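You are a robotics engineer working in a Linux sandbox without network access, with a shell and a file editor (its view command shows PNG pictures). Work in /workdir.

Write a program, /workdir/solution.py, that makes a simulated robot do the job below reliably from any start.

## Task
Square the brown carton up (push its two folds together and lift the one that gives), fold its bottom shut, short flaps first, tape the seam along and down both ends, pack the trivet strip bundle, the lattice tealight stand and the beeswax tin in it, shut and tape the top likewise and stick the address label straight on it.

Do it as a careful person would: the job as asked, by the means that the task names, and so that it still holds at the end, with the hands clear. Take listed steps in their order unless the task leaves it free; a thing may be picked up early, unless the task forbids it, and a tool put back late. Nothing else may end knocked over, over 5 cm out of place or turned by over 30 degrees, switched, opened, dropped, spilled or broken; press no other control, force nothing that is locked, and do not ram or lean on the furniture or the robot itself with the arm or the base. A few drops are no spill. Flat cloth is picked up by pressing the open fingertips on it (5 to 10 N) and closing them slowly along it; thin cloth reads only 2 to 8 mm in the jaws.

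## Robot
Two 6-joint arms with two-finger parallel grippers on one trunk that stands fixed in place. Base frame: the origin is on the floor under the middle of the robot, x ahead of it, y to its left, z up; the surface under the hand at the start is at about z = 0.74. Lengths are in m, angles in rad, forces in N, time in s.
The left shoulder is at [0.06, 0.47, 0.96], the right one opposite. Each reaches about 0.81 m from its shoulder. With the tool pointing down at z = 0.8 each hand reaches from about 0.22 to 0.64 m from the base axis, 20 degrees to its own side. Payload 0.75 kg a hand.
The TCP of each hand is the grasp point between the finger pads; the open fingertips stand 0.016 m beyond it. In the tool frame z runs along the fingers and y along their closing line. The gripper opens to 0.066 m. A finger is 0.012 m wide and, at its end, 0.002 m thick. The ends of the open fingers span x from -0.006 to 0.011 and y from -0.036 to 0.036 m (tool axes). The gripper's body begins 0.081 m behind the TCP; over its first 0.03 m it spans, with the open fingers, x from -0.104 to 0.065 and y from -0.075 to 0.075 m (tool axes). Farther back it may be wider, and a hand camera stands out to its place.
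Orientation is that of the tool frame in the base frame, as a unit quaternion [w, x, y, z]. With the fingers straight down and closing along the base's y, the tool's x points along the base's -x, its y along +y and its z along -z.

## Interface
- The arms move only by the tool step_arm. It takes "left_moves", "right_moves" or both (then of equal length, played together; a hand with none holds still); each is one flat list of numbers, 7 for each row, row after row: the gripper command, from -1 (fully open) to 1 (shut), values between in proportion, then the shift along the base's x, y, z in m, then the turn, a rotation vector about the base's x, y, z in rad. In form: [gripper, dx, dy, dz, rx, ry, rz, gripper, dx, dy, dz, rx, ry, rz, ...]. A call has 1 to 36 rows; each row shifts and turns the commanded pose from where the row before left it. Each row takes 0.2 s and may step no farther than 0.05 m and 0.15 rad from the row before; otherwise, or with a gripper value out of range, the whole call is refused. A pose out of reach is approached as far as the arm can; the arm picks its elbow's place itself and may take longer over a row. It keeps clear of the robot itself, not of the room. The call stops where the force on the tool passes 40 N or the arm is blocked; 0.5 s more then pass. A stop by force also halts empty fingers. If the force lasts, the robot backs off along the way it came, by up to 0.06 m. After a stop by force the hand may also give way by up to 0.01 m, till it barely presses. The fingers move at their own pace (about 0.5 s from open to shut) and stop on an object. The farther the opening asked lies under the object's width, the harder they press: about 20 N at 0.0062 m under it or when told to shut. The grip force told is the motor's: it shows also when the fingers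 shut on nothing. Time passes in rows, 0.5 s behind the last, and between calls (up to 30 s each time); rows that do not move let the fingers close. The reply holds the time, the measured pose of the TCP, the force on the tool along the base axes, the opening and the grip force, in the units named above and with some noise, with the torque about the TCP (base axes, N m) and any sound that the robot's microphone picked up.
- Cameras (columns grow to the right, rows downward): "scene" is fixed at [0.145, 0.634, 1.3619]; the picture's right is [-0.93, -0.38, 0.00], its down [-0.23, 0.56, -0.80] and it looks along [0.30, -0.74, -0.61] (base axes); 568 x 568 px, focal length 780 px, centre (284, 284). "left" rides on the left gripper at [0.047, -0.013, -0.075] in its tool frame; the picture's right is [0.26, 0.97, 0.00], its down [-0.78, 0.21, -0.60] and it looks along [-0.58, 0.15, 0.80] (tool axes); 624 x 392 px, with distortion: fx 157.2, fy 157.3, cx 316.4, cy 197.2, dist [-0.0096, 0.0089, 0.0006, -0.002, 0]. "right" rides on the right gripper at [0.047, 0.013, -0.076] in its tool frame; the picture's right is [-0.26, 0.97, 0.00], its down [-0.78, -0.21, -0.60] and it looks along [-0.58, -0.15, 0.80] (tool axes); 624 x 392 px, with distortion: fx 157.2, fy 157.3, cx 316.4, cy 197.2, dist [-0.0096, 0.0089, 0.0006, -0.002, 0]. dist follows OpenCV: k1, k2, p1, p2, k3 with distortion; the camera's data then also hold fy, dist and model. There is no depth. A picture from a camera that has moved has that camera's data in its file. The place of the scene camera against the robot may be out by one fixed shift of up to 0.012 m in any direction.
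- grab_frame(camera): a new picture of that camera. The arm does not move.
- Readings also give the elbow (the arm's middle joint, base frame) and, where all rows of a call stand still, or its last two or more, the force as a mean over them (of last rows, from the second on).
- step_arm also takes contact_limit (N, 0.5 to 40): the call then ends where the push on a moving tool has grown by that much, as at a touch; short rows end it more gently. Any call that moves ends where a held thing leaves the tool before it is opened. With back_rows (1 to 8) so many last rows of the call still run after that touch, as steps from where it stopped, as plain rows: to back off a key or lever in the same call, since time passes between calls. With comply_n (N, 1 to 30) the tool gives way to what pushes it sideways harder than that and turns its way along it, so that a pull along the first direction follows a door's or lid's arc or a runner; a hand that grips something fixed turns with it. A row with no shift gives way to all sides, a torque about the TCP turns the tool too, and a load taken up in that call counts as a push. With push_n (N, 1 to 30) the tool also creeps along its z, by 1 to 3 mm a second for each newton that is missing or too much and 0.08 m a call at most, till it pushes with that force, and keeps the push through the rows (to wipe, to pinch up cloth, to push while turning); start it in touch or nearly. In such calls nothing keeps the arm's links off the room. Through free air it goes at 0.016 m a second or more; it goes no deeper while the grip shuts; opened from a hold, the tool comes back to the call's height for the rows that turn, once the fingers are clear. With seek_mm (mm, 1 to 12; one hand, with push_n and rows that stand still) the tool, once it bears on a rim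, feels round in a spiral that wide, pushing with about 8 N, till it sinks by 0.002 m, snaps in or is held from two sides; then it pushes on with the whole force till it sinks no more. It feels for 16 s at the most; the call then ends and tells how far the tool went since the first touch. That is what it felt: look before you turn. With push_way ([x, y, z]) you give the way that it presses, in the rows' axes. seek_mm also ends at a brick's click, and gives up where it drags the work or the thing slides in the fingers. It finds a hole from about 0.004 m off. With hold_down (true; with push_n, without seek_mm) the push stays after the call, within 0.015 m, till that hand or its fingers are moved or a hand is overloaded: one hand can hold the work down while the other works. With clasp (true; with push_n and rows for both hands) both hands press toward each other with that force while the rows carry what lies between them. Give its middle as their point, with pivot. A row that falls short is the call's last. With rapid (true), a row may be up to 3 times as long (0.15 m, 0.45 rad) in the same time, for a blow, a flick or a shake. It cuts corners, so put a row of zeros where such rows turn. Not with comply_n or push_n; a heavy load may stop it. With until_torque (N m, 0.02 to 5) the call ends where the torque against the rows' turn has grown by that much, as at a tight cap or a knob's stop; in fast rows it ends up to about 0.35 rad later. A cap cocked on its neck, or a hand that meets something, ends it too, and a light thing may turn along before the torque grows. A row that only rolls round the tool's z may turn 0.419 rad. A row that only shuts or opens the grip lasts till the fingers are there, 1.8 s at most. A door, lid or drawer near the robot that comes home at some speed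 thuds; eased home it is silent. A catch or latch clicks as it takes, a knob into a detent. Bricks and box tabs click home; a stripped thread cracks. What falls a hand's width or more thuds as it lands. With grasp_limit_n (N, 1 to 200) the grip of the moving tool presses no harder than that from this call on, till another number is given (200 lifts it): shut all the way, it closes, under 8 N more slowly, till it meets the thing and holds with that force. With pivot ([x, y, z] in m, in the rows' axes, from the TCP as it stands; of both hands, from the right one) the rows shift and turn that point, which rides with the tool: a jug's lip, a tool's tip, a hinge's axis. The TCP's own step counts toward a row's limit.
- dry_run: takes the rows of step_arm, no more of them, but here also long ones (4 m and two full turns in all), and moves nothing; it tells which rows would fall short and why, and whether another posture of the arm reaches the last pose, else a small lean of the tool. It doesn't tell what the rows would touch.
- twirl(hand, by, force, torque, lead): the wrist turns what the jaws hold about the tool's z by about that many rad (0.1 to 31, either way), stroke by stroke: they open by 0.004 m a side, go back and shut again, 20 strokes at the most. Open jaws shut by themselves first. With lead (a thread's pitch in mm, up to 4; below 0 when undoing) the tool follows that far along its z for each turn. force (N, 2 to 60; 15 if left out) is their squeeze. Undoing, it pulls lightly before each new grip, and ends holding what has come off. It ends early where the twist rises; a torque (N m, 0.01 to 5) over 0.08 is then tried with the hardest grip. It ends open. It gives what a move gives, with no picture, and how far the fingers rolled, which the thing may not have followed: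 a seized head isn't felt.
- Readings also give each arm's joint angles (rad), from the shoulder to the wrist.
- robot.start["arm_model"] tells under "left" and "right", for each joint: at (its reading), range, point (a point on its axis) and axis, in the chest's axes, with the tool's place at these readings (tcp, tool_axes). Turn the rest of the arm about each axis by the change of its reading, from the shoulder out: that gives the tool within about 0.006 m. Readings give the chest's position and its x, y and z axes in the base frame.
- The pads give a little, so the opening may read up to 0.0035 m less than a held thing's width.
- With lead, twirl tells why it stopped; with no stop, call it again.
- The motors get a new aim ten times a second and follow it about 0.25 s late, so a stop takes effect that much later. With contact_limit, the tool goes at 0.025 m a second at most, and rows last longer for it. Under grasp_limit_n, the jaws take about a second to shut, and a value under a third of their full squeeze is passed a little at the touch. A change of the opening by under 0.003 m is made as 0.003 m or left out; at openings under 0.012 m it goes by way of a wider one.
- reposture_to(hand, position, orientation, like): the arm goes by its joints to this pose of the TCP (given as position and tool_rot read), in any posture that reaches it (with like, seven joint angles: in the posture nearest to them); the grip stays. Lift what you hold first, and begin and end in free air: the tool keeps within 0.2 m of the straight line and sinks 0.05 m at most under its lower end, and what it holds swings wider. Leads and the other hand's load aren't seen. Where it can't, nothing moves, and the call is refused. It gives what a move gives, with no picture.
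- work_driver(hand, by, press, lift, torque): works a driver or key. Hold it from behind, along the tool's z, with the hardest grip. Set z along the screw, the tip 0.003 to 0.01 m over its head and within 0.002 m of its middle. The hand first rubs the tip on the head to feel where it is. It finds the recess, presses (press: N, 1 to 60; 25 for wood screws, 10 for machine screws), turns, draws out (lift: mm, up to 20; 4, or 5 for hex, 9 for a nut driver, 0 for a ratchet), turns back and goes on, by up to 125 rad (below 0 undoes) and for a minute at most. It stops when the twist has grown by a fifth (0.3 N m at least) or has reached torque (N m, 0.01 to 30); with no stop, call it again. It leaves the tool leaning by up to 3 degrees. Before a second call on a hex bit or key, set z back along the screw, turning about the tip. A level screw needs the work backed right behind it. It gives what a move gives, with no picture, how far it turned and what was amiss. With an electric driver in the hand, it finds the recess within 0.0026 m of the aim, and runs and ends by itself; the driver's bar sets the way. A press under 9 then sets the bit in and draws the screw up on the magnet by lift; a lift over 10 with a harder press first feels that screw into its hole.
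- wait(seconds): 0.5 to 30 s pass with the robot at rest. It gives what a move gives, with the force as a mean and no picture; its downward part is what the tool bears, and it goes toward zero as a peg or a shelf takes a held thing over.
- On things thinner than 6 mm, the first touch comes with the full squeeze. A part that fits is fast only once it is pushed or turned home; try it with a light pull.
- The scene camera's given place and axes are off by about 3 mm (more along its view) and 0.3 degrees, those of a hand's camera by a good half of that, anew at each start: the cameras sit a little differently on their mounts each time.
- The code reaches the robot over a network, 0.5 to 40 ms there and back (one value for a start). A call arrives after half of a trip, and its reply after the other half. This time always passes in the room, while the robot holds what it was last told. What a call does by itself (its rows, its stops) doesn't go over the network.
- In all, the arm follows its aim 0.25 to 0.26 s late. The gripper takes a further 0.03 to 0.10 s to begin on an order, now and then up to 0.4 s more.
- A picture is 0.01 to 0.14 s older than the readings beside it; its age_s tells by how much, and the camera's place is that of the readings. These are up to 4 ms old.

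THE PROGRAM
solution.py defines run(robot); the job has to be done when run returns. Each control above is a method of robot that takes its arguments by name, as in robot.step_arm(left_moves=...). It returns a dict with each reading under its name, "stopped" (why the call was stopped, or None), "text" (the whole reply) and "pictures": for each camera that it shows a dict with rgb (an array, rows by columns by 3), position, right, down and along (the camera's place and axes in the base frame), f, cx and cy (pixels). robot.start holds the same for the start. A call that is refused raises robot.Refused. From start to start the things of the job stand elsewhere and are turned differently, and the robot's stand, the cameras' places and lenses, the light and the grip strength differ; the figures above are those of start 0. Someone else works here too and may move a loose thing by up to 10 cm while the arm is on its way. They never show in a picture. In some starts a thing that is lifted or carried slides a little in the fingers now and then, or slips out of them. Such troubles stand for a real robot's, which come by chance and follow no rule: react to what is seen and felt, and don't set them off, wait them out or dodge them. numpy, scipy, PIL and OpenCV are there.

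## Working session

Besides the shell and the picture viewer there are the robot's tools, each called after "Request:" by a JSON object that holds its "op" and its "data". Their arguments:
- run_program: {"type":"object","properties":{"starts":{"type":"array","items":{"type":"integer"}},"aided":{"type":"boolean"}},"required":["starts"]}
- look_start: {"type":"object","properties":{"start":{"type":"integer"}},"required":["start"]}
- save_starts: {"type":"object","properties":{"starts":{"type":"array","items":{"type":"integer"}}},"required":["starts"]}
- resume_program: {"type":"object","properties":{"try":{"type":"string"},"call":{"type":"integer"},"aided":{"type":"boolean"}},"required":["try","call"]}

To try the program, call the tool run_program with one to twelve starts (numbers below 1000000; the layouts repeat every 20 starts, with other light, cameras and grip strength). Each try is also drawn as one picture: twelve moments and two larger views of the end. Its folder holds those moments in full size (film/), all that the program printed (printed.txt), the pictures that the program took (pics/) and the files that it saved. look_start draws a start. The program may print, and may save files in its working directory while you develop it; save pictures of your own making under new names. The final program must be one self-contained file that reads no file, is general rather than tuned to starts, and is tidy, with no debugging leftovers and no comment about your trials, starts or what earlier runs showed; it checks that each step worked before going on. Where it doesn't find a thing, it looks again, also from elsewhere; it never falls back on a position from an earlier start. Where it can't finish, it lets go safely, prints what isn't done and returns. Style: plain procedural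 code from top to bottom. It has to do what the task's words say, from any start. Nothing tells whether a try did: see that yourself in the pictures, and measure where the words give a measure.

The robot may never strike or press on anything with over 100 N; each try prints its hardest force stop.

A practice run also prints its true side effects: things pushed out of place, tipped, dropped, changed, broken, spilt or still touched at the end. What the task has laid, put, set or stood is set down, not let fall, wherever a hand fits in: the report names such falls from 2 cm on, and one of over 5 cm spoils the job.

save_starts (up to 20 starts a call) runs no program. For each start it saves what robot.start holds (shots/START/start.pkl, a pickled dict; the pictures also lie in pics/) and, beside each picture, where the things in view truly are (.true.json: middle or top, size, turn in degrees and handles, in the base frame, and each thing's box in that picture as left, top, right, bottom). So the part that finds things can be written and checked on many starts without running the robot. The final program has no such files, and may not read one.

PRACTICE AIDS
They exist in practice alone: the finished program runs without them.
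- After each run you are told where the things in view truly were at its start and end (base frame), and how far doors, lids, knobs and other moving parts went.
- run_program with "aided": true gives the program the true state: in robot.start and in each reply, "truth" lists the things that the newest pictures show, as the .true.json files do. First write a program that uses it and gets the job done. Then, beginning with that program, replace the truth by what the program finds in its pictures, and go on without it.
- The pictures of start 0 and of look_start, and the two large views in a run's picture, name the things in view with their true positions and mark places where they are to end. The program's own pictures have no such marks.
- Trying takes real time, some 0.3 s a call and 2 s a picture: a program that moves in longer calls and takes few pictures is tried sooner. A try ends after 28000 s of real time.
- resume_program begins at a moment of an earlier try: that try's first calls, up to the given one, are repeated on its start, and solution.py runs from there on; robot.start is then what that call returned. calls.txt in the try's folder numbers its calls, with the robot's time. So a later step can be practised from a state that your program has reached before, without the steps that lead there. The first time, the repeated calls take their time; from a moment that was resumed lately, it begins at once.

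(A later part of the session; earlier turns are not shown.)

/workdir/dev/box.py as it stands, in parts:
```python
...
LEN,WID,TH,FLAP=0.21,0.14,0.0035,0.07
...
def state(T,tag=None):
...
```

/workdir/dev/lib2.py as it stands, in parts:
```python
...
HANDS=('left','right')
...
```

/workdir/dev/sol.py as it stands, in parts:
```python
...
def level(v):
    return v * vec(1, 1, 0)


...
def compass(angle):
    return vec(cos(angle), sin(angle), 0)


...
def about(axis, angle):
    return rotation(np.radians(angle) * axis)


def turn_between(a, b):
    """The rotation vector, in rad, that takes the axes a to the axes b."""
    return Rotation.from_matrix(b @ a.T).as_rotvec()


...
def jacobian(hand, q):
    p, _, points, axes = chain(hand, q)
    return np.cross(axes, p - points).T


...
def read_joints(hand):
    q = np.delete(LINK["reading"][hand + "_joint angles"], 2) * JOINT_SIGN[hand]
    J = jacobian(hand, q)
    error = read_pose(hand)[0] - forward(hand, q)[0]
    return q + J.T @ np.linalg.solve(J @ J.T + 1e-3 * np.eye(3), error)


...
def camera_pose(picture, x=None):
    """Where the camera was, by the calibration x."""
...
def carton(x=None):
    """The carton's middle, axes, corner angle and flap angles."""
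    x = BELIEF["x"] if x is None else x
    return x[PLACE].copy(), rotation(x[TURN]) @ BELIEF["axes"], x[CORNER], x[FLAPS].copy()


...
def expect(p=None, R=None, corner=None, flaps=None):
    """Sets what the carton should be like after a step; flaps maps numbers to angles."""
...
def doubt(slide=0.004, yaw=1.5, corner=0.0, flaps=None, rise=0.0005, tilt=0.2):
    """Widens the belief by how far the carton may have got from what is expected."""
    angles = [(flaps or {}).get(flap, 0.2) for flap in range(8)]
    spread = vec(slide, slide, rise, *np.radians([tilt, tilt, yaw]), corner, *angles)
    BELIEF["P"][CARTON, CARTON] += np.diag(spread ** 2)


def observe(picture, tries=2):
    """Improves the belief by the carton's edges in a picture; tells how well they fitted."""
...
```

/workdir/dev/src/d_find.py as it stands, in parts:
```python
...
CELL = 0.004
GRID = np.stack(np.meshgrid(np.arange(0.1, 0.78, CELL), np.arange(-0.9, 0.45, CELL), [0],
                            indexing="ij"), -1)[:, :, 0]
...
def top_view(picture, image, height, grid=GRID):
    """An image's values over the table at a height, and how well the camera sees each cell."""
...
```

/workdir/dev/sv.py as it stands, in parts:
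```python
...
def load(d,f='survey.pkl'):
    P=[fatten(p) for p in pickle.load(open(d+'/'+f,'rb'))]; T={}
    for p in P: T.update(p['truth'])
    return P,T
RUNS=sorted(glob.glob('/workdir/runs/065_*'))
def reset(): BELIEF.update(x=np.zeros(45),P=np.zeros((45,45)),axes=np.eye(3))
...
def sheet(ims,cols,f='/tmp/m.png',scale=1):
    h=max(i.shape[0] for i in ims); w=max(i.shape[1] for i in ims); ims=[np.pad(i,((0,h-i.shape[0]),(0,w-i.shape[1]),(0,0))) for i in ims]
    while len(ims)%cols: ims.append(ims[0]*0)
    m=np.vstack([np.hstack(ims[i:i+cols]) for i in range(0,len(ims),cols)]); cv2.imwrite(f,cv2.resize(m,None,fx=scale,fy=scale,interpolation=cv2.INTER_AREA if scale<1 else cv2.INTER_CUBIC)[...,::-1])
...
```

View /tmp/m.png

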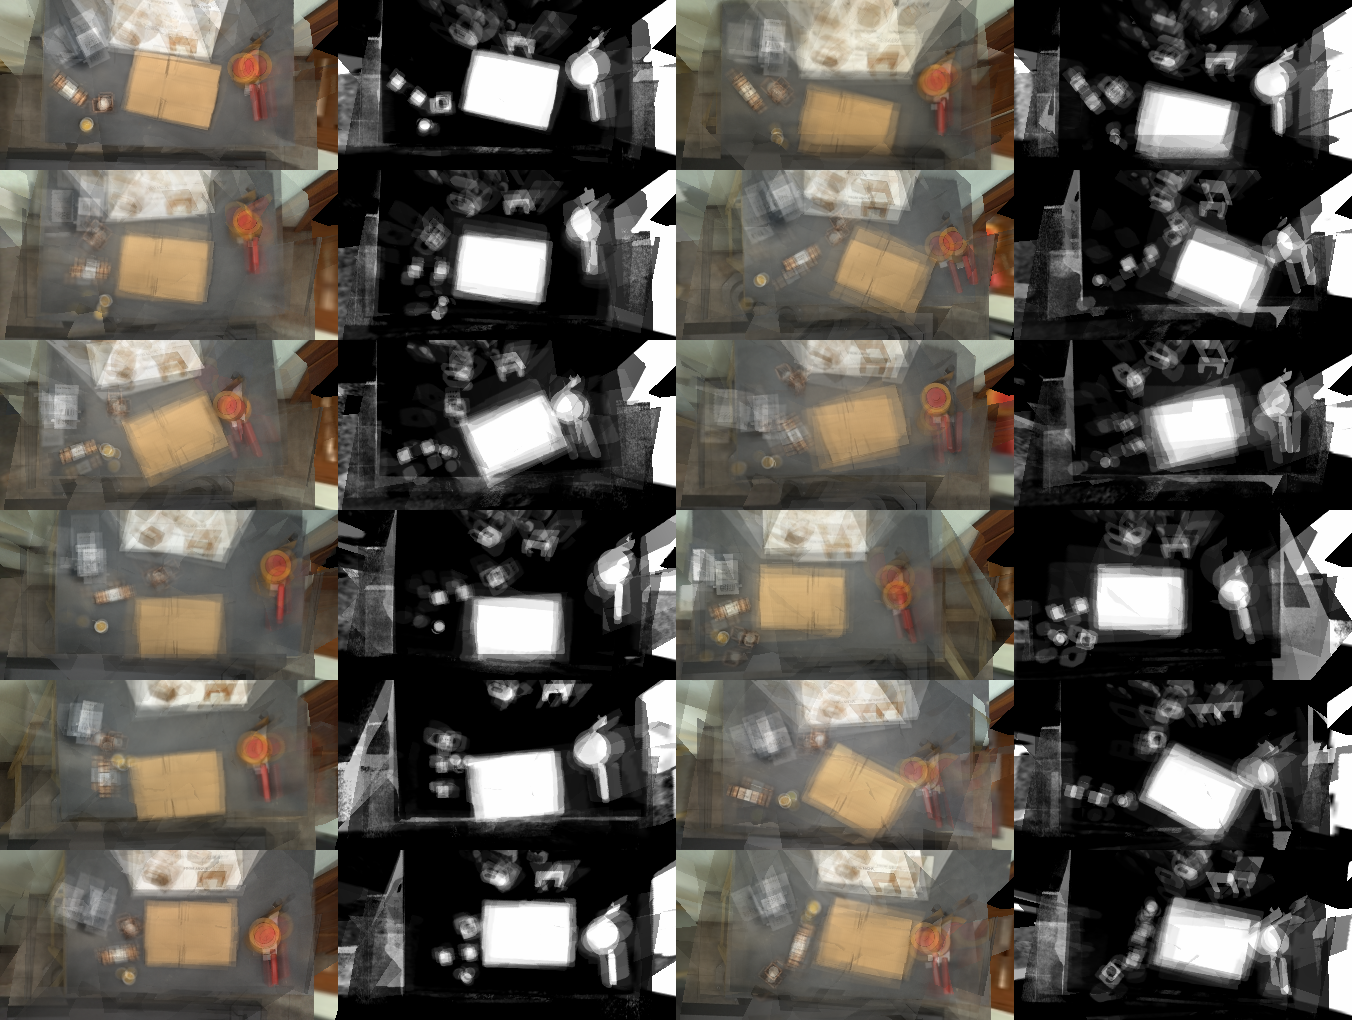

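```bash
cd /workdir; cat >> dev/src/d_find.py <<'E'
def mosaic(pictures, image, height):
    """The mean top view of image(picture) over the pictures."""
    views = [top_view(picture, image(picture), height) for picture in pictures]
    return sum(values * weight for values, weight in views) / (sum(w for _, w in views) + 1e-6)


def best_match(values, pattern, radius, yaws):
    """The place and heading at which pattern(x, y) agrees best with a top view."""
    steps = CELL * np.arange(-int(radius / CELL), int(radius / CELL) + 1)
    x, y = np.meshgrid(steps, steps, indexing="ij")
    found = []
    for yaw in yaws:
        kernel = pattern(x * cos(yaw) + y * sin(yaw), y * cos(yaw) - x * sin(yaw))
        merit = cv2.filter2D(values.astype("f4"), -1, kernel.astype("f4"), borderType=cv2.BORDER_CONSTANT)
        found.append((merit.max(), yaw, np.unravel_index(merit.argmax(), merit.shape)))
    _, yaw, cell = max(found)
    return GRID[cell], yaw


def within(x, y, length, width):
    return 1.0 * ((np.abs(x) < length / 2) & (np.abs(y) < width / 2))


def lying(yaw):
    """The axes of the carton when it lies on its front wall."""
    return np.column_stack([compass(yaw), -Z, compass(yaw + 90)])


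def calibrate(pictures):
    """Finds the flat carton, either way round, and fits the arms and cameras to it."""
    def blank(x, y):
        size = vec(LENGTH + WIDTH, 2 * (HINGE[0] + FLAP))
        return 2 * within(x, y, *size) - within(x, y, *(size + 0.05))

    place, yaw = best_match(mosaic(pictures, lambda p: p["card"], TABLE), blank, 0.26, range(-180, 0, 3))
    outcomes = []
    for turn in (0, 180):
        BELIEF.update(x=np.zeros(45))
        expect(place + (TABLE + CARD + WIDTH * sin(2) / 2) * Z, lying(yaw + turn), 2)
        for _ in range(2):
            BELIEF["P"] = np.diag(np.r_[RIG_SPREAD, np.zeros(15)] ** 2)
            doubt(0.015, 3, rise=0.0002, tilt=0.05)
            scores = [observe(picture) for picture in pictures]
        outcomes.append((sum(scores), scores, dict(BELIEF)))
    return outcomes


E
dev/build; cat > /tmp/t1.py <<'E'
import sys; sys.path.insert(0,'/workdir/dev')
from sv import *
import box
for d in RUNS:
    reset(); P,T=load(d); t=time.time()
    o=calibrate(P); p,R,th,_=box.state(T)
    for s,sc,B in o:
        BELIEF.update(B); q,Q,c,f=carton()
        print(d[-2:],'%5.0f'%s,np.round(sc).astype(int),((q-p)*1000).round(1),np.degrees(turn_between(R,Q)).round(1))
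    print('   ',round(time.time()-t,1))
E
python3 /tmp/t1.py
```

```text
20  2573 [176 242 242 224 180 264 132 207 163 168 133 191 251] [-6.3  5.3 -0.2] [ 0.  -0.   0.6]
20  2183 [161 208 230 182 151 215 131 173 131 132 111 158 201] [-7.1  8.1 -0.3] [  -0.1   -0.4 -179.3]
    11.6
21  1535 [179  99 197  95 158   0 185 199  57 150 130  86   0] [-6.5  0.1 -0.3] [ 0.  -0.  -0.2]
21  1285 [164  75 139  70 128   0 178 184  36 135 114  61   0] [-8.2  3.6 -0.5] [  -0.1   -0.3 -179.2]
    11.4
23  2324 [169 136 246 175 207 205 135 202 166 140 108 154 281] [-2.1  1.  -0.2] [ 0. -0. -0.]
23  1835 [152 107 136 129 182 190 128 159 136 119  88 105 202] [-3.4  4.3 -0.3] [  0.1   0.3 179.8]
    12.1
24  2458 [141 217 180 239 201 244 199 211  86 134 131 233 241] [-0.6  3.7 -0.2] [ 0.  -0.   0.6]
24  1984 [140 179 158 185 149 205 170 170  49 110  78 186 204] [-0.6  9.  -0.3] [  -0.1   -0.3 -179.1]
    11.6
26  2180 [194 167 193 164 188  55 194 212  98 126 140 190 258] [11.2  3.4 -0.2] [ 0.1 -0.  -0. ]
26  1751 [167 154 138 115 160  58 174 191  80 104  94 125 193] [ 8.7  7.  -0.4] [   0.1   -0.2 -179.6]
    11.3
27  2334 [126 185 174 210 167 265 132 180 128 155 154 187 269] [-11.3   2.2  -0.3] [0.1 0.1 0.4]
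27  1849 [119 141 146 182 113 221 122 107  88 124 117 148 222] [-9.6  7.2 -0.4] [   0.2   -0.3 -179.9]
    11.5
28  1938 [182 111 200 111 171 188 148 198  65 153  94 117 200] [-3.9  1.8 -0.2] [0.  0.  0.1]
28  1620 [170  93 168  79 128 154 136 156  43 143  90  94 167] [-7.3  7.9 -0.2] [  -0.    -0.2 -179. ]
    10.0
30  1833 [180 131 106  81 157 139 139 152 202 202 114  65 165] [-4.4 -0.7 -0.3] [  -0.1    0.4 -179.8]
30  2230 [187 153 159 111 162 150 161 200 254 224 149 144 176] [-2.5  3.4 -0.3] [-0.  -0.1  0.3]
    10.0
31  1995 [187 132 202 139 156 157 132 183  73 167 113 134 221] [-10.9   0.4  -0.2] [ 0.1  0.  -0.9]
31  1645 [169 111 158 110 122 141 118 154  47 156  81  90 187] [-14.4   5.9  -0.3] [ -0.    0.2 179.7]
    10.9
34  2343 [192 156 209 150 174 213 221 240  82 208 116 130 252] [ 9.7  8.6 -0.2] [0.  0.  0.9]
34  1880 [167 124 169 128 142 184 194 204  55 168  78  55 214] [12.6 10.7 -0.3] [  -0.1   -0.3 -178.5]
    10.9
36  2464 [109 182 200 205 158 182 203 243 114 189 169 250 260] [-9.5  2.1 -0.3] [ 0.1  0.1 -0.3]
36  2107 [113 163 185 171 123 163 196 214  79 138 122 215 225] [-10.3   5.4  -0.5] [ -0.1   0.4 179.7]
    10.9
37  2492 [166 228 233 254 241 204 136 184  73 146 143 221 262] [ 2.3  6.1 -0.2] [0.  0.  0.1]
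37  2026 [152 187 208 206 197 175 126 142  44 115  96 192 186] [ 1.6  9.6 -0.3] [  -0.1   -0.2 -179.8]
    11.2
```

```bash
cd /workdir; cat > /tmp/t2.py <<'E'
import sys; sys.path.insert(0,'/workdir/dev')
from sv import *
import box
def resid(P):
    B=dict(BELIEF); o=[]
    for p in P:
        BELIEF.update(B,x=B['x'].copy(),P=np.zeros((45,45))); doubt(0.004,1,rise=0.004,tilt=1)
        a=carton(); s=observe(p); b=carton(); o.append(np.r_[(b[0]-a[0])*1000,np.degrees(turn_between(a[1],b[1]))])
    BELIEF.update(B); return np.array(o)
for d in RUNS:
    reset(); P,T=load(d); t=time.time()
    o=calibrate(P); p,R,th,_=box.state(T); B=max(o,key=lambda o:o[0])[2]; BELIEF.update(B); pickle.dump(B,open(d+'/belief.pkl','wb'))
    q=carton()[0]; x0=B['x'].copy()
    print(d[-2:],'err',((q-p)*1000).round(1),'sd',(np.sqrt(np.diag(B['P'])[PLACE])*1000).round(1),'rms',np.sqrt((resid(P)**2).mean(0)).round(2),'chi',((B['x'][:30]/RIG_SPREAD)**2).sum().round(1))
    for _ in range(2):
        expect(p,R,2); BELIEF['P']=np.diag(np.r_[RIG_SPREAD,np.zeros(15)]**2); doubt(0.0003,0.2,rise=0.0002,tilt=0.05)
        if _==0: BELIEF['x'][:30]=0
        for pic in P: observe(pic)
    print('                        fixed at truth:   rms',np.sqrt((resid(P)**2).mean(0)).round(2),'chi',((BELIEF['x'][:30]/RIG_SPREAD)**2).sum().round(1))
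    print('    ',x0[:12].round(3),'\n    ',BELIEF['x'][:12].round(3))
E
python3 /tmp/t2.py
```

```text
20 err [-6.3  5.3 -0.2] sd [0.8 0.9 0.2] rms [0.93 1.   1.01 0.26 0.49 0.21] chi 33.5
                        fixed at truth:   rms [1.31 1.43 1.1  0.24 0.48 0.32] chi 38.9
     [ 0.013  0.002  0.006 -0.029  0.029 -0.045  0.011  0.008  0.001  0.016  0.01   0.016] 
     [ 0.015  0.015 -0.012 -0.028  0.029 -0.041 -0.003  0.005 -0.001  0.016  0.011  0.011]
21 err [-6.2  0.1 -0.3] sd [0.9 0.8 0.2] rms [0.5  0.99 1.12 0.36 0.35 0.15] chi 28.4
                        fixed at truth:   rms [1.08 1.28 1.41 0.39 0.28 0.12] chi 38.6
     [-0.025  0.005  0.004  0.044 -0.009 -0.006 -0.012 -0.001  0.004  0.045  0.043 -0.033] 
     [-0.02   0.01  -0.004  0.045 -0.008 -0.003 -0.02  -0.006 -0.001  0.048  0.044 -0.037]
23 err [-2.1  1.  -0.2] sd [0.8 0.9 0.2] rms [1.11 1.63 1.61 0.3  0.26 0.23] chi 28.5
                        fixed at truth:   rms [1.27 1.72 1.52 0.31 0.22 0.21] chi 26.5
     [-0.003  0.001  0.009 -0.015 -0.038 -0.051  0.027  0.002  0.009 -0.061 -0.003  0.05 ] 
     [-0.001  0.004  0.005 -0.015 -0.038 -0.05   0.024  0.001  0.007 -0.061 -0.003  0.049]
24 err [-0.9  3.4 -0.2] sd [0.8 1.  0.2] rms [1.19 0.84 0.68 0.26 0.37 0.22] chi 57.7
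                        fixed at truth:   rms [1.32 0.96 0.82 0.27 0.39 0.24] chi 53.0
     [ 0.002 -0.002 -0.002 -0.005  0.021  0.023  0.056  0.018 -0.005 -0.12  -0.029  0.078] 
     [ 0.001  0.002 -0.009 -0.005  0.021  0.024  0.047  0.015 -0.004 -0.121 -0.029  0.078]
26 err [11.   3.7 -0.2] sd [0.8 0.9 0.2] rms [0.76 1.15 0.72 0.33 0.37 0.23] chi 32.0
                        fixed at truth:   rms [3.12 1.27 1.22 0.38 0.51 0.45] chi 50.3
     [ 0.002 -0.002  0.003  0.001 -0.043  0.002  0.024  0.006  0.003 -0.044 -0.058  0.118] 
     [-0.009 -0.009  0.012 -0.001 -0.045 -0.001  0.031  0.013  0.011 -0.054 -0.059  0.116]
27 err [-11.3   2.3  -0.3] sd [0.8 1.  0.2] rms [0.97 1.43 1.14 0.37 0.46 0.36] chi 67.4
                        fixed at truth:   rms [4.4  1.95 1.58 0.56 0.38 0.22] chi 81.1
     [-0.022  0.005  0.001  0.047  0.027  0.023  0.059  0.012  0.003 -0.124  0.011 -0.035] 
     [-0.021  0.013 -0.014  0.049  0.031  0.027  0.041 -0.001 -0.003 -0.118  0.01  -0.039]
28 err [-3.8  1.8 -0.2] sd [0.9 0.8 0.2] rms [1.07 1.44 1.55 0.3  0.4  0.2 ] chi 39.9
                        fixed at truth:   rms [0.94 1.62 1.63 0.28 0.38 0.19] chi 41.4
     [ 0.007 -0.002  0.003 -0.019  0.036 -0.035  0.023 -0.002  0.015 -0.04  -0.011 -0.116] 
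     [ 0.01   0.003 -0.004 -0.02   0.036 -0.033  0.015 -0.005  0.014 -0.039 -0.012 -0.118]
30 err [-2.4  3.2 -0.3] sd [0.9 0.9 0.2] rms [0.64 1.09 1.41 0.21 0.36 0.28] chi 43.5
                        fixed at truth:   rms [0.98 1.14 1.24 0.23 0.36 0.27] chi 38.8
     [ 0.015 -0.001  0.007 -0.022  0.021  0.034  0.049  0.001  0.011 -0.083 -0.025  0.053] 
     [ 0.014  0.004 -0.001 -0.022  0.021  0.036  0.042  0.001  0.011 -0.083 -0.024  0.051]
31 err [-10.9   0.4  -0.2] sd [0.9 0.9 0.2] rms [0.68 1.36 1.31 0.31 0.42 0.35] chi 69.2
                        fixed at truth:   rms [2.56 2.17 1.71 0.47 0.44 0.35] chi 71.3
     [-0.034 -0.004  0.003  0.056 -0.004  0.039 -0.    -0.003  0.02  -0.002  0.042  0.013] 
     [-0.023  0.003 -0.007  0.056 -0.004  0.041 -0.007 -0.007  0.008  0.007  0.042  0.003]
34 err [ 9.7  8.6 -0.2] sd [0.8 0.9 0.2] rms [1.18 1.33 1.3  0.34 0.5  0.22] chi 59.6
                        fixed at truth:   rms [4.32 1.93 1.77 0.3  0.76 0.29] chi 72.4
     [-0.009 -0.001  0.     0.06  -0.004  0.003  0.006 -0.     0.003  0.057 -0.056 -0.011] 
     [-0.024  0.002 -0.005  0.058 -0.005  0.002  0.002  0.014  0.011  0.042 -0.058 -0.007]
36 err [-9.5  2.1 -0.3] sd [0.8 1.  0.2] rms [0.7  0.88 1.05 0.23 0.36 0.23] chi 20.9
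                        fixed at truth:   rms [1.94 1.79 1.23 0.36 0.31 0.29] chi 29.2
     [-0.013 -0.001  0.002 -0.002 -0.017  0.     0.005  0.001  0.008 -0.01   0.029 -0.04 ] 
     [-0.006  0.007 -0.01  -0.001 -0.017  0.002 -0.006 -0.001 -0.001 -0.007  0.028 -0.051]
37 err [ 2.3  6.1 -0.2] sd [0.8 0.9 0.2] rms [1.13 0.94 1.15 0.18 0.36 0.22] chi 35.6
                        fixed at truth:   rms [1.46 1.1  1.62 0.18 0.42 0.26] chi 34.7
     [ 0.015 -0.001  0.012 -0.029 -0.022 -0.055 -0.018  0.003  0.005  0.087 -0.021 -0.048] 
     [ 0.01   0.005  0.003 -0.03  -0.022 -0.056 -0.027  0.012  0.003  0.084 -0.019 -0.05 ]
```

```bash
cd /workdir; cat > /tmp/t3.py <<'E'
import sys; sys.path.insert(0,'/workdir/dev')
from sv import *
import box
Zs={h:np.array([pickle.load(open(d+'/belief.pkl','rb'))['x'][ZERO[h]] for d in RUNS]) for h in HANDS}
for h in HANDS:
    print(h,np.sqrt((Zs[h]**2).mean(0))); print(np.corrcoef(Zs[h].T).round(2))
    for d,z in zip(RUNS,Zs[h]):
        n=int(d.split('start')[1])%20; LINK['reading']=pickle.load(open(f'shots/{n}/start.pkl','rb')); q=read_joints(h)
        print((1000*jacobian(h,q)@z).round(1),end=' ')
    print()
M=np.array([pickle.load(open(d+'/belief.pkl','rb'))['x'][12:30] for d in RUNS]); print((M.mean(0)*1000).round(1)); print((M.std(0)*1000).round(1))
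def resid(P):
    B=dict(BELIEF); o=[]
    for p in P:
        BELIEF.update(B,x=B['x'].copy(),P=np.zeros((45,45))); doubt(0.004,1,rise=0.004,tilt=1)
        a=carton(); s=observe(p); b=carton(); o.append(np.r_[(b[0]-a[0])*1000,np.degrees(turn_between(a[1],b[1]))])
    BELIEF.update(B); return np.array(o)
S=RIG_SPREAD.copy(); S[[0,6]]=0.03; S[[3,9]]=0.06; S[[4,10]]=0.03
for d in RUNS:
    reset(); P,T=load(d); BELIEF.update(pickle.load(open(d+'/belief.pkl','rb'))); p,R,th,_=box.state(T)
    for _ in range(2):
        BELIEF['P']=np.diag(np.r_[S,np.zeros(15)]**2); doubt(0.015,3,rise=0.01,tilt=0.05)
        for pic in P: observe(pic)
    q=carton()[0];B=BELIEF
    print(d[-2:],'err',((q-p)*1000).round(1),'sd',(np.sqrt(np.diag(B['P'])[PLACE])*1000).round(1),'rms',np.sqrt((resid(P)**2).mean(0)).round(2),'scene shift',(camera_pose(P[5])[0]-P[5]['place']).round(4))
E
python3 /tmp/t3.py
```

```text
left [0.0164 0.0027 0.0056 0.0338 0.0256 0.0325]
[[ 1.   -0.17  0.47 -0.87  0.13 -0.5 ]
 [-0.17  1.    0.05  0.14  0.15 -0.2 ]
 [ 0.47  0.05  1.   -0.57 -0.36 -0.62]
 [-0.87  0.14 -0.57  1.   -0.05  0.57]
 [ 0.13  0.15 -0.36 -0.05  1.    0.22]
 [-0.5  -0.2  -0.62  0.57  0.22  1.  ]]
[-3.1  5.8 -2.6] [-1.5 -2.6 -3.5] [ 0.2 -6.8 -3.3] [-2.   3.4  1.7] [ 5.8 -5.5 -0.3] [-3.6  3.7 -2.4] [-3.4  6.8  0.2] [-3.4  5.3 -1.8] [-3.9 -2.   0.9] [6.7 4.  0.4] [-3.9 -6.4 -0.4] [ 3.  -0.7 -3.2] 
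right [0.0308 0.007  0.0091 0.069  0.0333 0.0616]
[[ 1.    0.63 -0.25 -0.95 -0.29  0.38]
 [ 0.63  1.   -0.79 -0.56 -0.25  0.39]
 [-0.25 -0.79  1.    0.11  0.37 -0.34]
 [-0.95 -0.56  0.11  1.    0.09 -0.37]
 [-0.29 -0.25  0.37  0.09  1.   -0.4 ]
 [ 0.38  0.39 -0.34 -0.37 -0.4   1.  ]]
[-6.9  4.8 -3.7] [-10.   -3.1  -0.5] [ 1.1 -1.8 -3.5] [11.6 -4.5 -3.4] [ 7.3  8.4 -3.4] [-1.8 -2.4 -5.6] [-1.4 -0.  -4. ] [-4.4  6.3 -3.6] [-11.9  -4.8  -4.6] [-3.7 17.  -1.1] [-6.1 -4.3 -2.7] [-1.  11.1 -2.6] 
[ 0.4  0.1  0.8  0.1  0.4  0.2  1.7  0.9  3.5 -1.8 -0.5 -0.6  4.6 -1.1  8.   1.3 -1.1  0.8]
[ 1.1  0.9  1.7  2.   1.4  1.1  1.1  1.2  2.1  2.   1.3  1.   7.6  2.7 11.   5.6  6.8  5.2]
20 err [-6.5  5.3  2.2] sd [0.8 0.9 1.6] rms [0.66 0.72 0.83 0.22 0.39 0.17] scene shift [ 0.0115 -0.0015 -0.0001]
21 err [-6.2  0.2 -0.2] sd [1.  1.  1.8] rms [0.44 0.97 1.03 0.25 0.29 0.15] scene shift [-0. -0. -0.]
23 err [-2.5  0.9  1.4] sd [0.9 0.9 1.6] rms [1.15 1.6  1.51 0.27 0.25 0.24] scene shift [ 0.0069  0.0063 -0.0087]
24 err [-0.3  3.7  2.1] sd [0.8 1.  1.7] rms [1.01 0.92 0.55 0.26 0.36 0.18] scene shift [ 0.0039 -0.0019 -0.0024]
26 err [10.2  3.5  3. ] sd [0.8 1.  1.6] rms [0.55 1.1  0.74 0.27 0.38 0.26] scene shift [0.0184 0.0026 0.0057]
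27 err [-11.    2.7  -0.2] sd [0.8 1.  1.6] rms [1.08 1.63 1.37 0.35 0.43 0.39] scene shift [-0.0045 -0.007   0.0009]
28 err [-5.   1.3  5.6] sd [1.  0.9 1.7] rms [0.67 1.46 1.38 0.25 0.34 0.17] scene shift [-0.0195 -0.0123  0.0188]
30 err [-3.   2.9  2.9] sd [0.9 1.  1.7] rms [0.69 1.08 1.34 0.15 0.37 0.29] scene shift [ 0.015   0.0133 -0.0074]
31 err [-11.5   0.1   3. ] sd [0.9 0.9 1.6] rms [0.61 1.28 1.05 0.25 0.34 0.25] scene shift [ 0.029  -0.0041 -0.0227]
34 err [9.3 8.5 2.3] sd [0.9 0.9 1.7] rms [1.21 1.3  1.16 0.33 0.45 0.2 ] scene shift [ 0.0269  0.0126 -0.0108]
36 err [-10.    1.9   3.1] sd [0.8 1.  1.7] rms [0.67 0.85 0.93 0.2  0.31 0.19] scene shift [ 0.0132 -0.002  -0.0061]
37 err [1.3 5.9 4. ] sd [0.9 1.  1.8] rms [1.1  0.89 1.09 0.15 0.31 0.19] scene shift [ 0.0089  0.005  -0.0074]
```

```bash
cd /workdir; python3 - <<'E'
import sys; sys.path.insert(0,'dev')
from sv import *
ims=[]
G=np.stack(np.meshgrid(np.arange(0.15,0.72,0.002),np.arange(-0.3,0.36,0.002),[0],indexing='ij'),-1)[:,:,0]
for d in RUNS:
    reset(); P,T=load(d); BELIEF.update(pickle.load(open(d+'/belief.pkl','rb')))
    V=[top_view(p,p['rgb'],0.76,G) for p in P]
    c=sum(a*w[...,None] for a,w in V)/(sum(w for a,w in V)+1e-6)[...,None]
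    ims+= [c[::-1,::-1].astype('u1')]
sheet(ims,4,scale=1.2)
E
```

```text
(no output)
```

View /tmp/m.png

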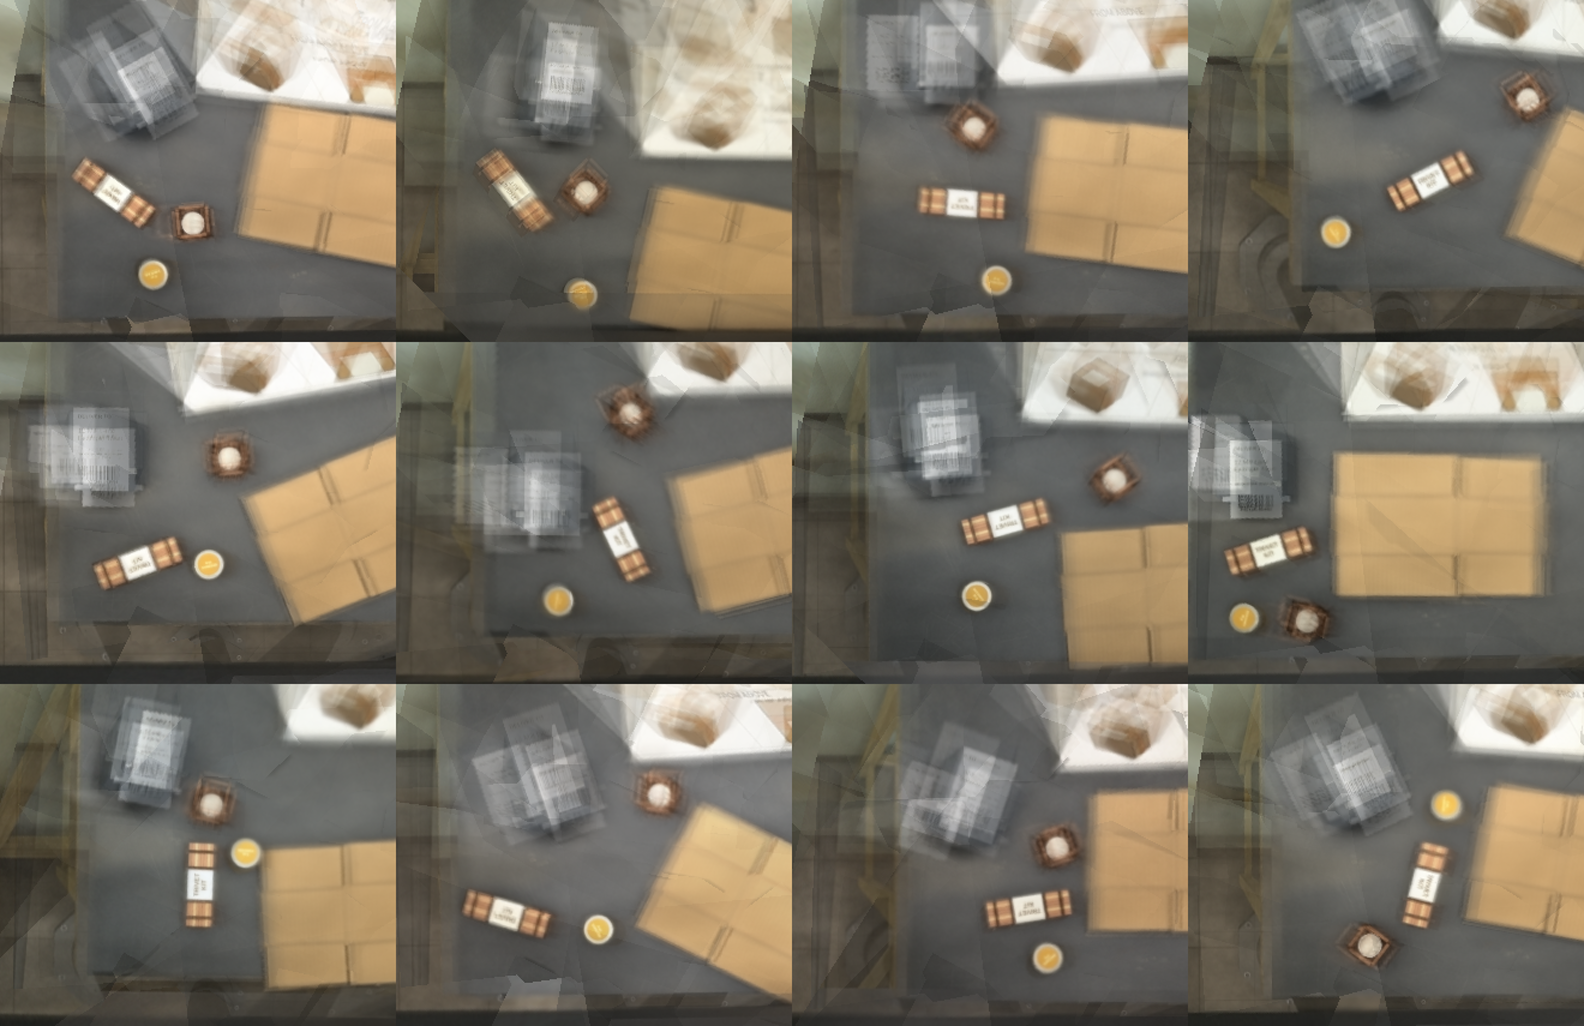

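```bash
cd /workdir; cat > /tmp/t4.py <<'E'
import sys; sys.path.insert(0,'/workdir/dev')
from sv import *
import box
F={}; ims=[]
for d in RUNS:
    reset(); P,T=load(d); BELIEF.update(pickle.load(open(d+'/belief.pkl','rb'))); p,R,_,_=box.state(T); off=level(carton()[0]-p)
    def at(n,x,y,z,k='centre'):
        t=T[n]; c=np.array(t[k]).ravel()[:3]; return level(c)+off+about(Z,t['yaw'])@vec(x,y,z)
    pts={'trivet end':at('trivet strip bundle',.035,0,.759),'band':at('trivet strip bundle',0.018,0.014,.759),'tin':at('beeswax tin',0.011,0,.76),'rim':at('beeswax tin',.0235,0,.76),'tea':at('lattice tealight stand',0,0,.762),'stand':at('lattice tealight stand',.023,0,.78),
      'label':at('address label',0.02,0.02,.815),'feeder':at('label feeder',0.05,0,.81),'carton':level(p)+off+vec(0.02,0.02,.748),'handle':at('red tape gun',0,0,.78,'handles'),'hub':at('red tape gun',.13,.024,.795,'handles'),'roll':at('red tape gun',.13+.047,.024,.795,'handles'),'table':vec(.3,.26,.74)}
    for pic in P:
        l=pic['light']; w=pic['warmth']; neutral=np.abs(w)<0.12
        tv,wt=top_view(pic,l,TABLE); tw,_=top_view(pic,w,TABLE); m=(wt>0)&(np.abs(tw)<0.1)&(GRID[...,0]>0.22)&(GRID[...,0]<0.55)&(GRID[...,1]<0.2)&(GRID[...,1]>-0.7)
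        if m.sum()<100: continue
        base=np.median(tv[m],0); F.setdefault('base',[]).append([base[1],base[0]-base[1],base[1]-base[2]])
        v,wt=top_view(pic,l-base,0.76,np.array([list(pts.values())])-0.76*Z)
        for k,a,b in zip(pts,v[0],wt[0]):
            if b>0.4: F.setdefault(k,[]).append([a[1],a[0]-a[1],a[1]-a[2]])
for k,v in F.items(): print('%-11s'%k,len(v),'L',np.percentile(v,[5,25,50,75,95],0).T[0].round(2),'R-G',np.percentile(v,[5,25,50,75,95],0).T[1].round(2),'G-B',np.percentile(v,[5,25,50,75,95],0).T[2].round(2))
for d in RUNS[:8]:
    reset(); P,T=load(d); BELIEF.update(pickle.load(open(d+'/belief.pkl','rb'))); p,R,_,_=box.state(T); off=level(carton()[0]-p)
    for n,z,k,xs in (('address label',.815,'centre',(-.12,.12)),('red tape gun',.785,'handles',(-.1,.3))):
        t=T[n]; G=np.stack(np.meshgrid(np.arange(*xs,0.0015),np.arange(-0.12,0.12,0.0015),[0],indexing='ij'),-1)[:,:,0]@about(Z,t['yaw']).T+level(np.array(t[k]).ravel())+off
        V=[top_view(p,p['rgb'],z,G) for p in P]
        c=sum(a*w[...,None]**2 for a,w in V)/(sum(w**2 for a,w in V)+1e-6)[...,None]
        ims+= [c[::-1,::-1].astype('u1')]
sheet(ims[0::2]+ims[1::2],8,scale=1.2)
E
python3 /tmp/t4.py
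```

```text
base        156 L [4.47 4.6  4.67 4.74 4.83] R-G [-0.04 -0.01  0.    0.01  0.03] G-B [-0.    0.02  0.03  0.04  0.06]
trivet end  66 L [0.21 0.35 0.43 0.47 0.55] R-G [0.18 0.23 0.26 0.28 0.29] G-B [0.19 0.22 0.24 0.25 0.29]
band        66 L [0.41 0.75 0.82 0.9  0.99] R-G [-0.01  0.01  0.01  0.03  0.06] G-B [-0.03 -0.01  0.01  0.05  0.1 ]
tin         59 L [0.33 0.55 0.64 0.68 0.74] R-G [0.12 0.16 0.18 0.22 0.26] G-B [0.34 0.43 0.51 0.59 0.7 ]
rim         57 L [-0.17  0.06  0.25  0.56  0.79] R-G [0.   0.02 0.04 0.06 0.14] G-B [0.   0.04 0.09 0.13 0.26]
tea         68 L [0.63 0.78 0.82 0.87 0.95] R-G [-0.    0.02  0.03  0.04  0.09] G-B [0.   0.05 0.06 0.07 0.09]
stand       72 L [-0.06  0.26  0.39  0.57  0.75] R-G [0.07 0.13 0.19 0.22 0.25] G-B [0.08 0.11 0.15 0.18 0.21]
label       51 L [0.76 0.81 0.86 0.9  1.03] R-G [-0.02 -0.    0.    0.01  0.01] G-B [-0.04 -0.02 -0.02 -0.01  0.  ]
feeder      55 L [-0.01  0.05  0.09  0.12  0.18] R-G [-0.05 -0.04 -0.04 -0.04 -0.03] G-B [-0.06 -0.05 -0.04 -0.04 -0.03]
carton      94 L [0.31 0.44 0.49 0.55 0.6 ] R-G [0.17 0.18 0.19 0.19 0.2 ] G-B [0.28 0.29 0.3  0.31 0.32]
table       30 L [-0.33 -0.14 -0.09 -0.03  0.04] R-G [-0.01 -0.01  0.    0.07  0.09] G-B [-0.    0.    0.01  0.12  0.13]
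hub         47 L [-0.35 -0.24 -0.13  0.01  0.26] R-G [0.54 0.75 0.88 0.93 1.06] G-B [0.04 0.07 0.09 0.11 0.14]
handle      42 L [-0.31 -0.22 -0.12  0.13  0.39] R-G [0.41 0.59 0.75 0.91 0.99] G-B [0.02 0.03 0.06 0.09 0.13]
roll        44 L [-0.06  0.28  0.34  0.38  0.47] R-G [0.28 0.34 0.35 0.36 0.39] G-B [0.48 0.58 0.66 0.71 0.86]
```

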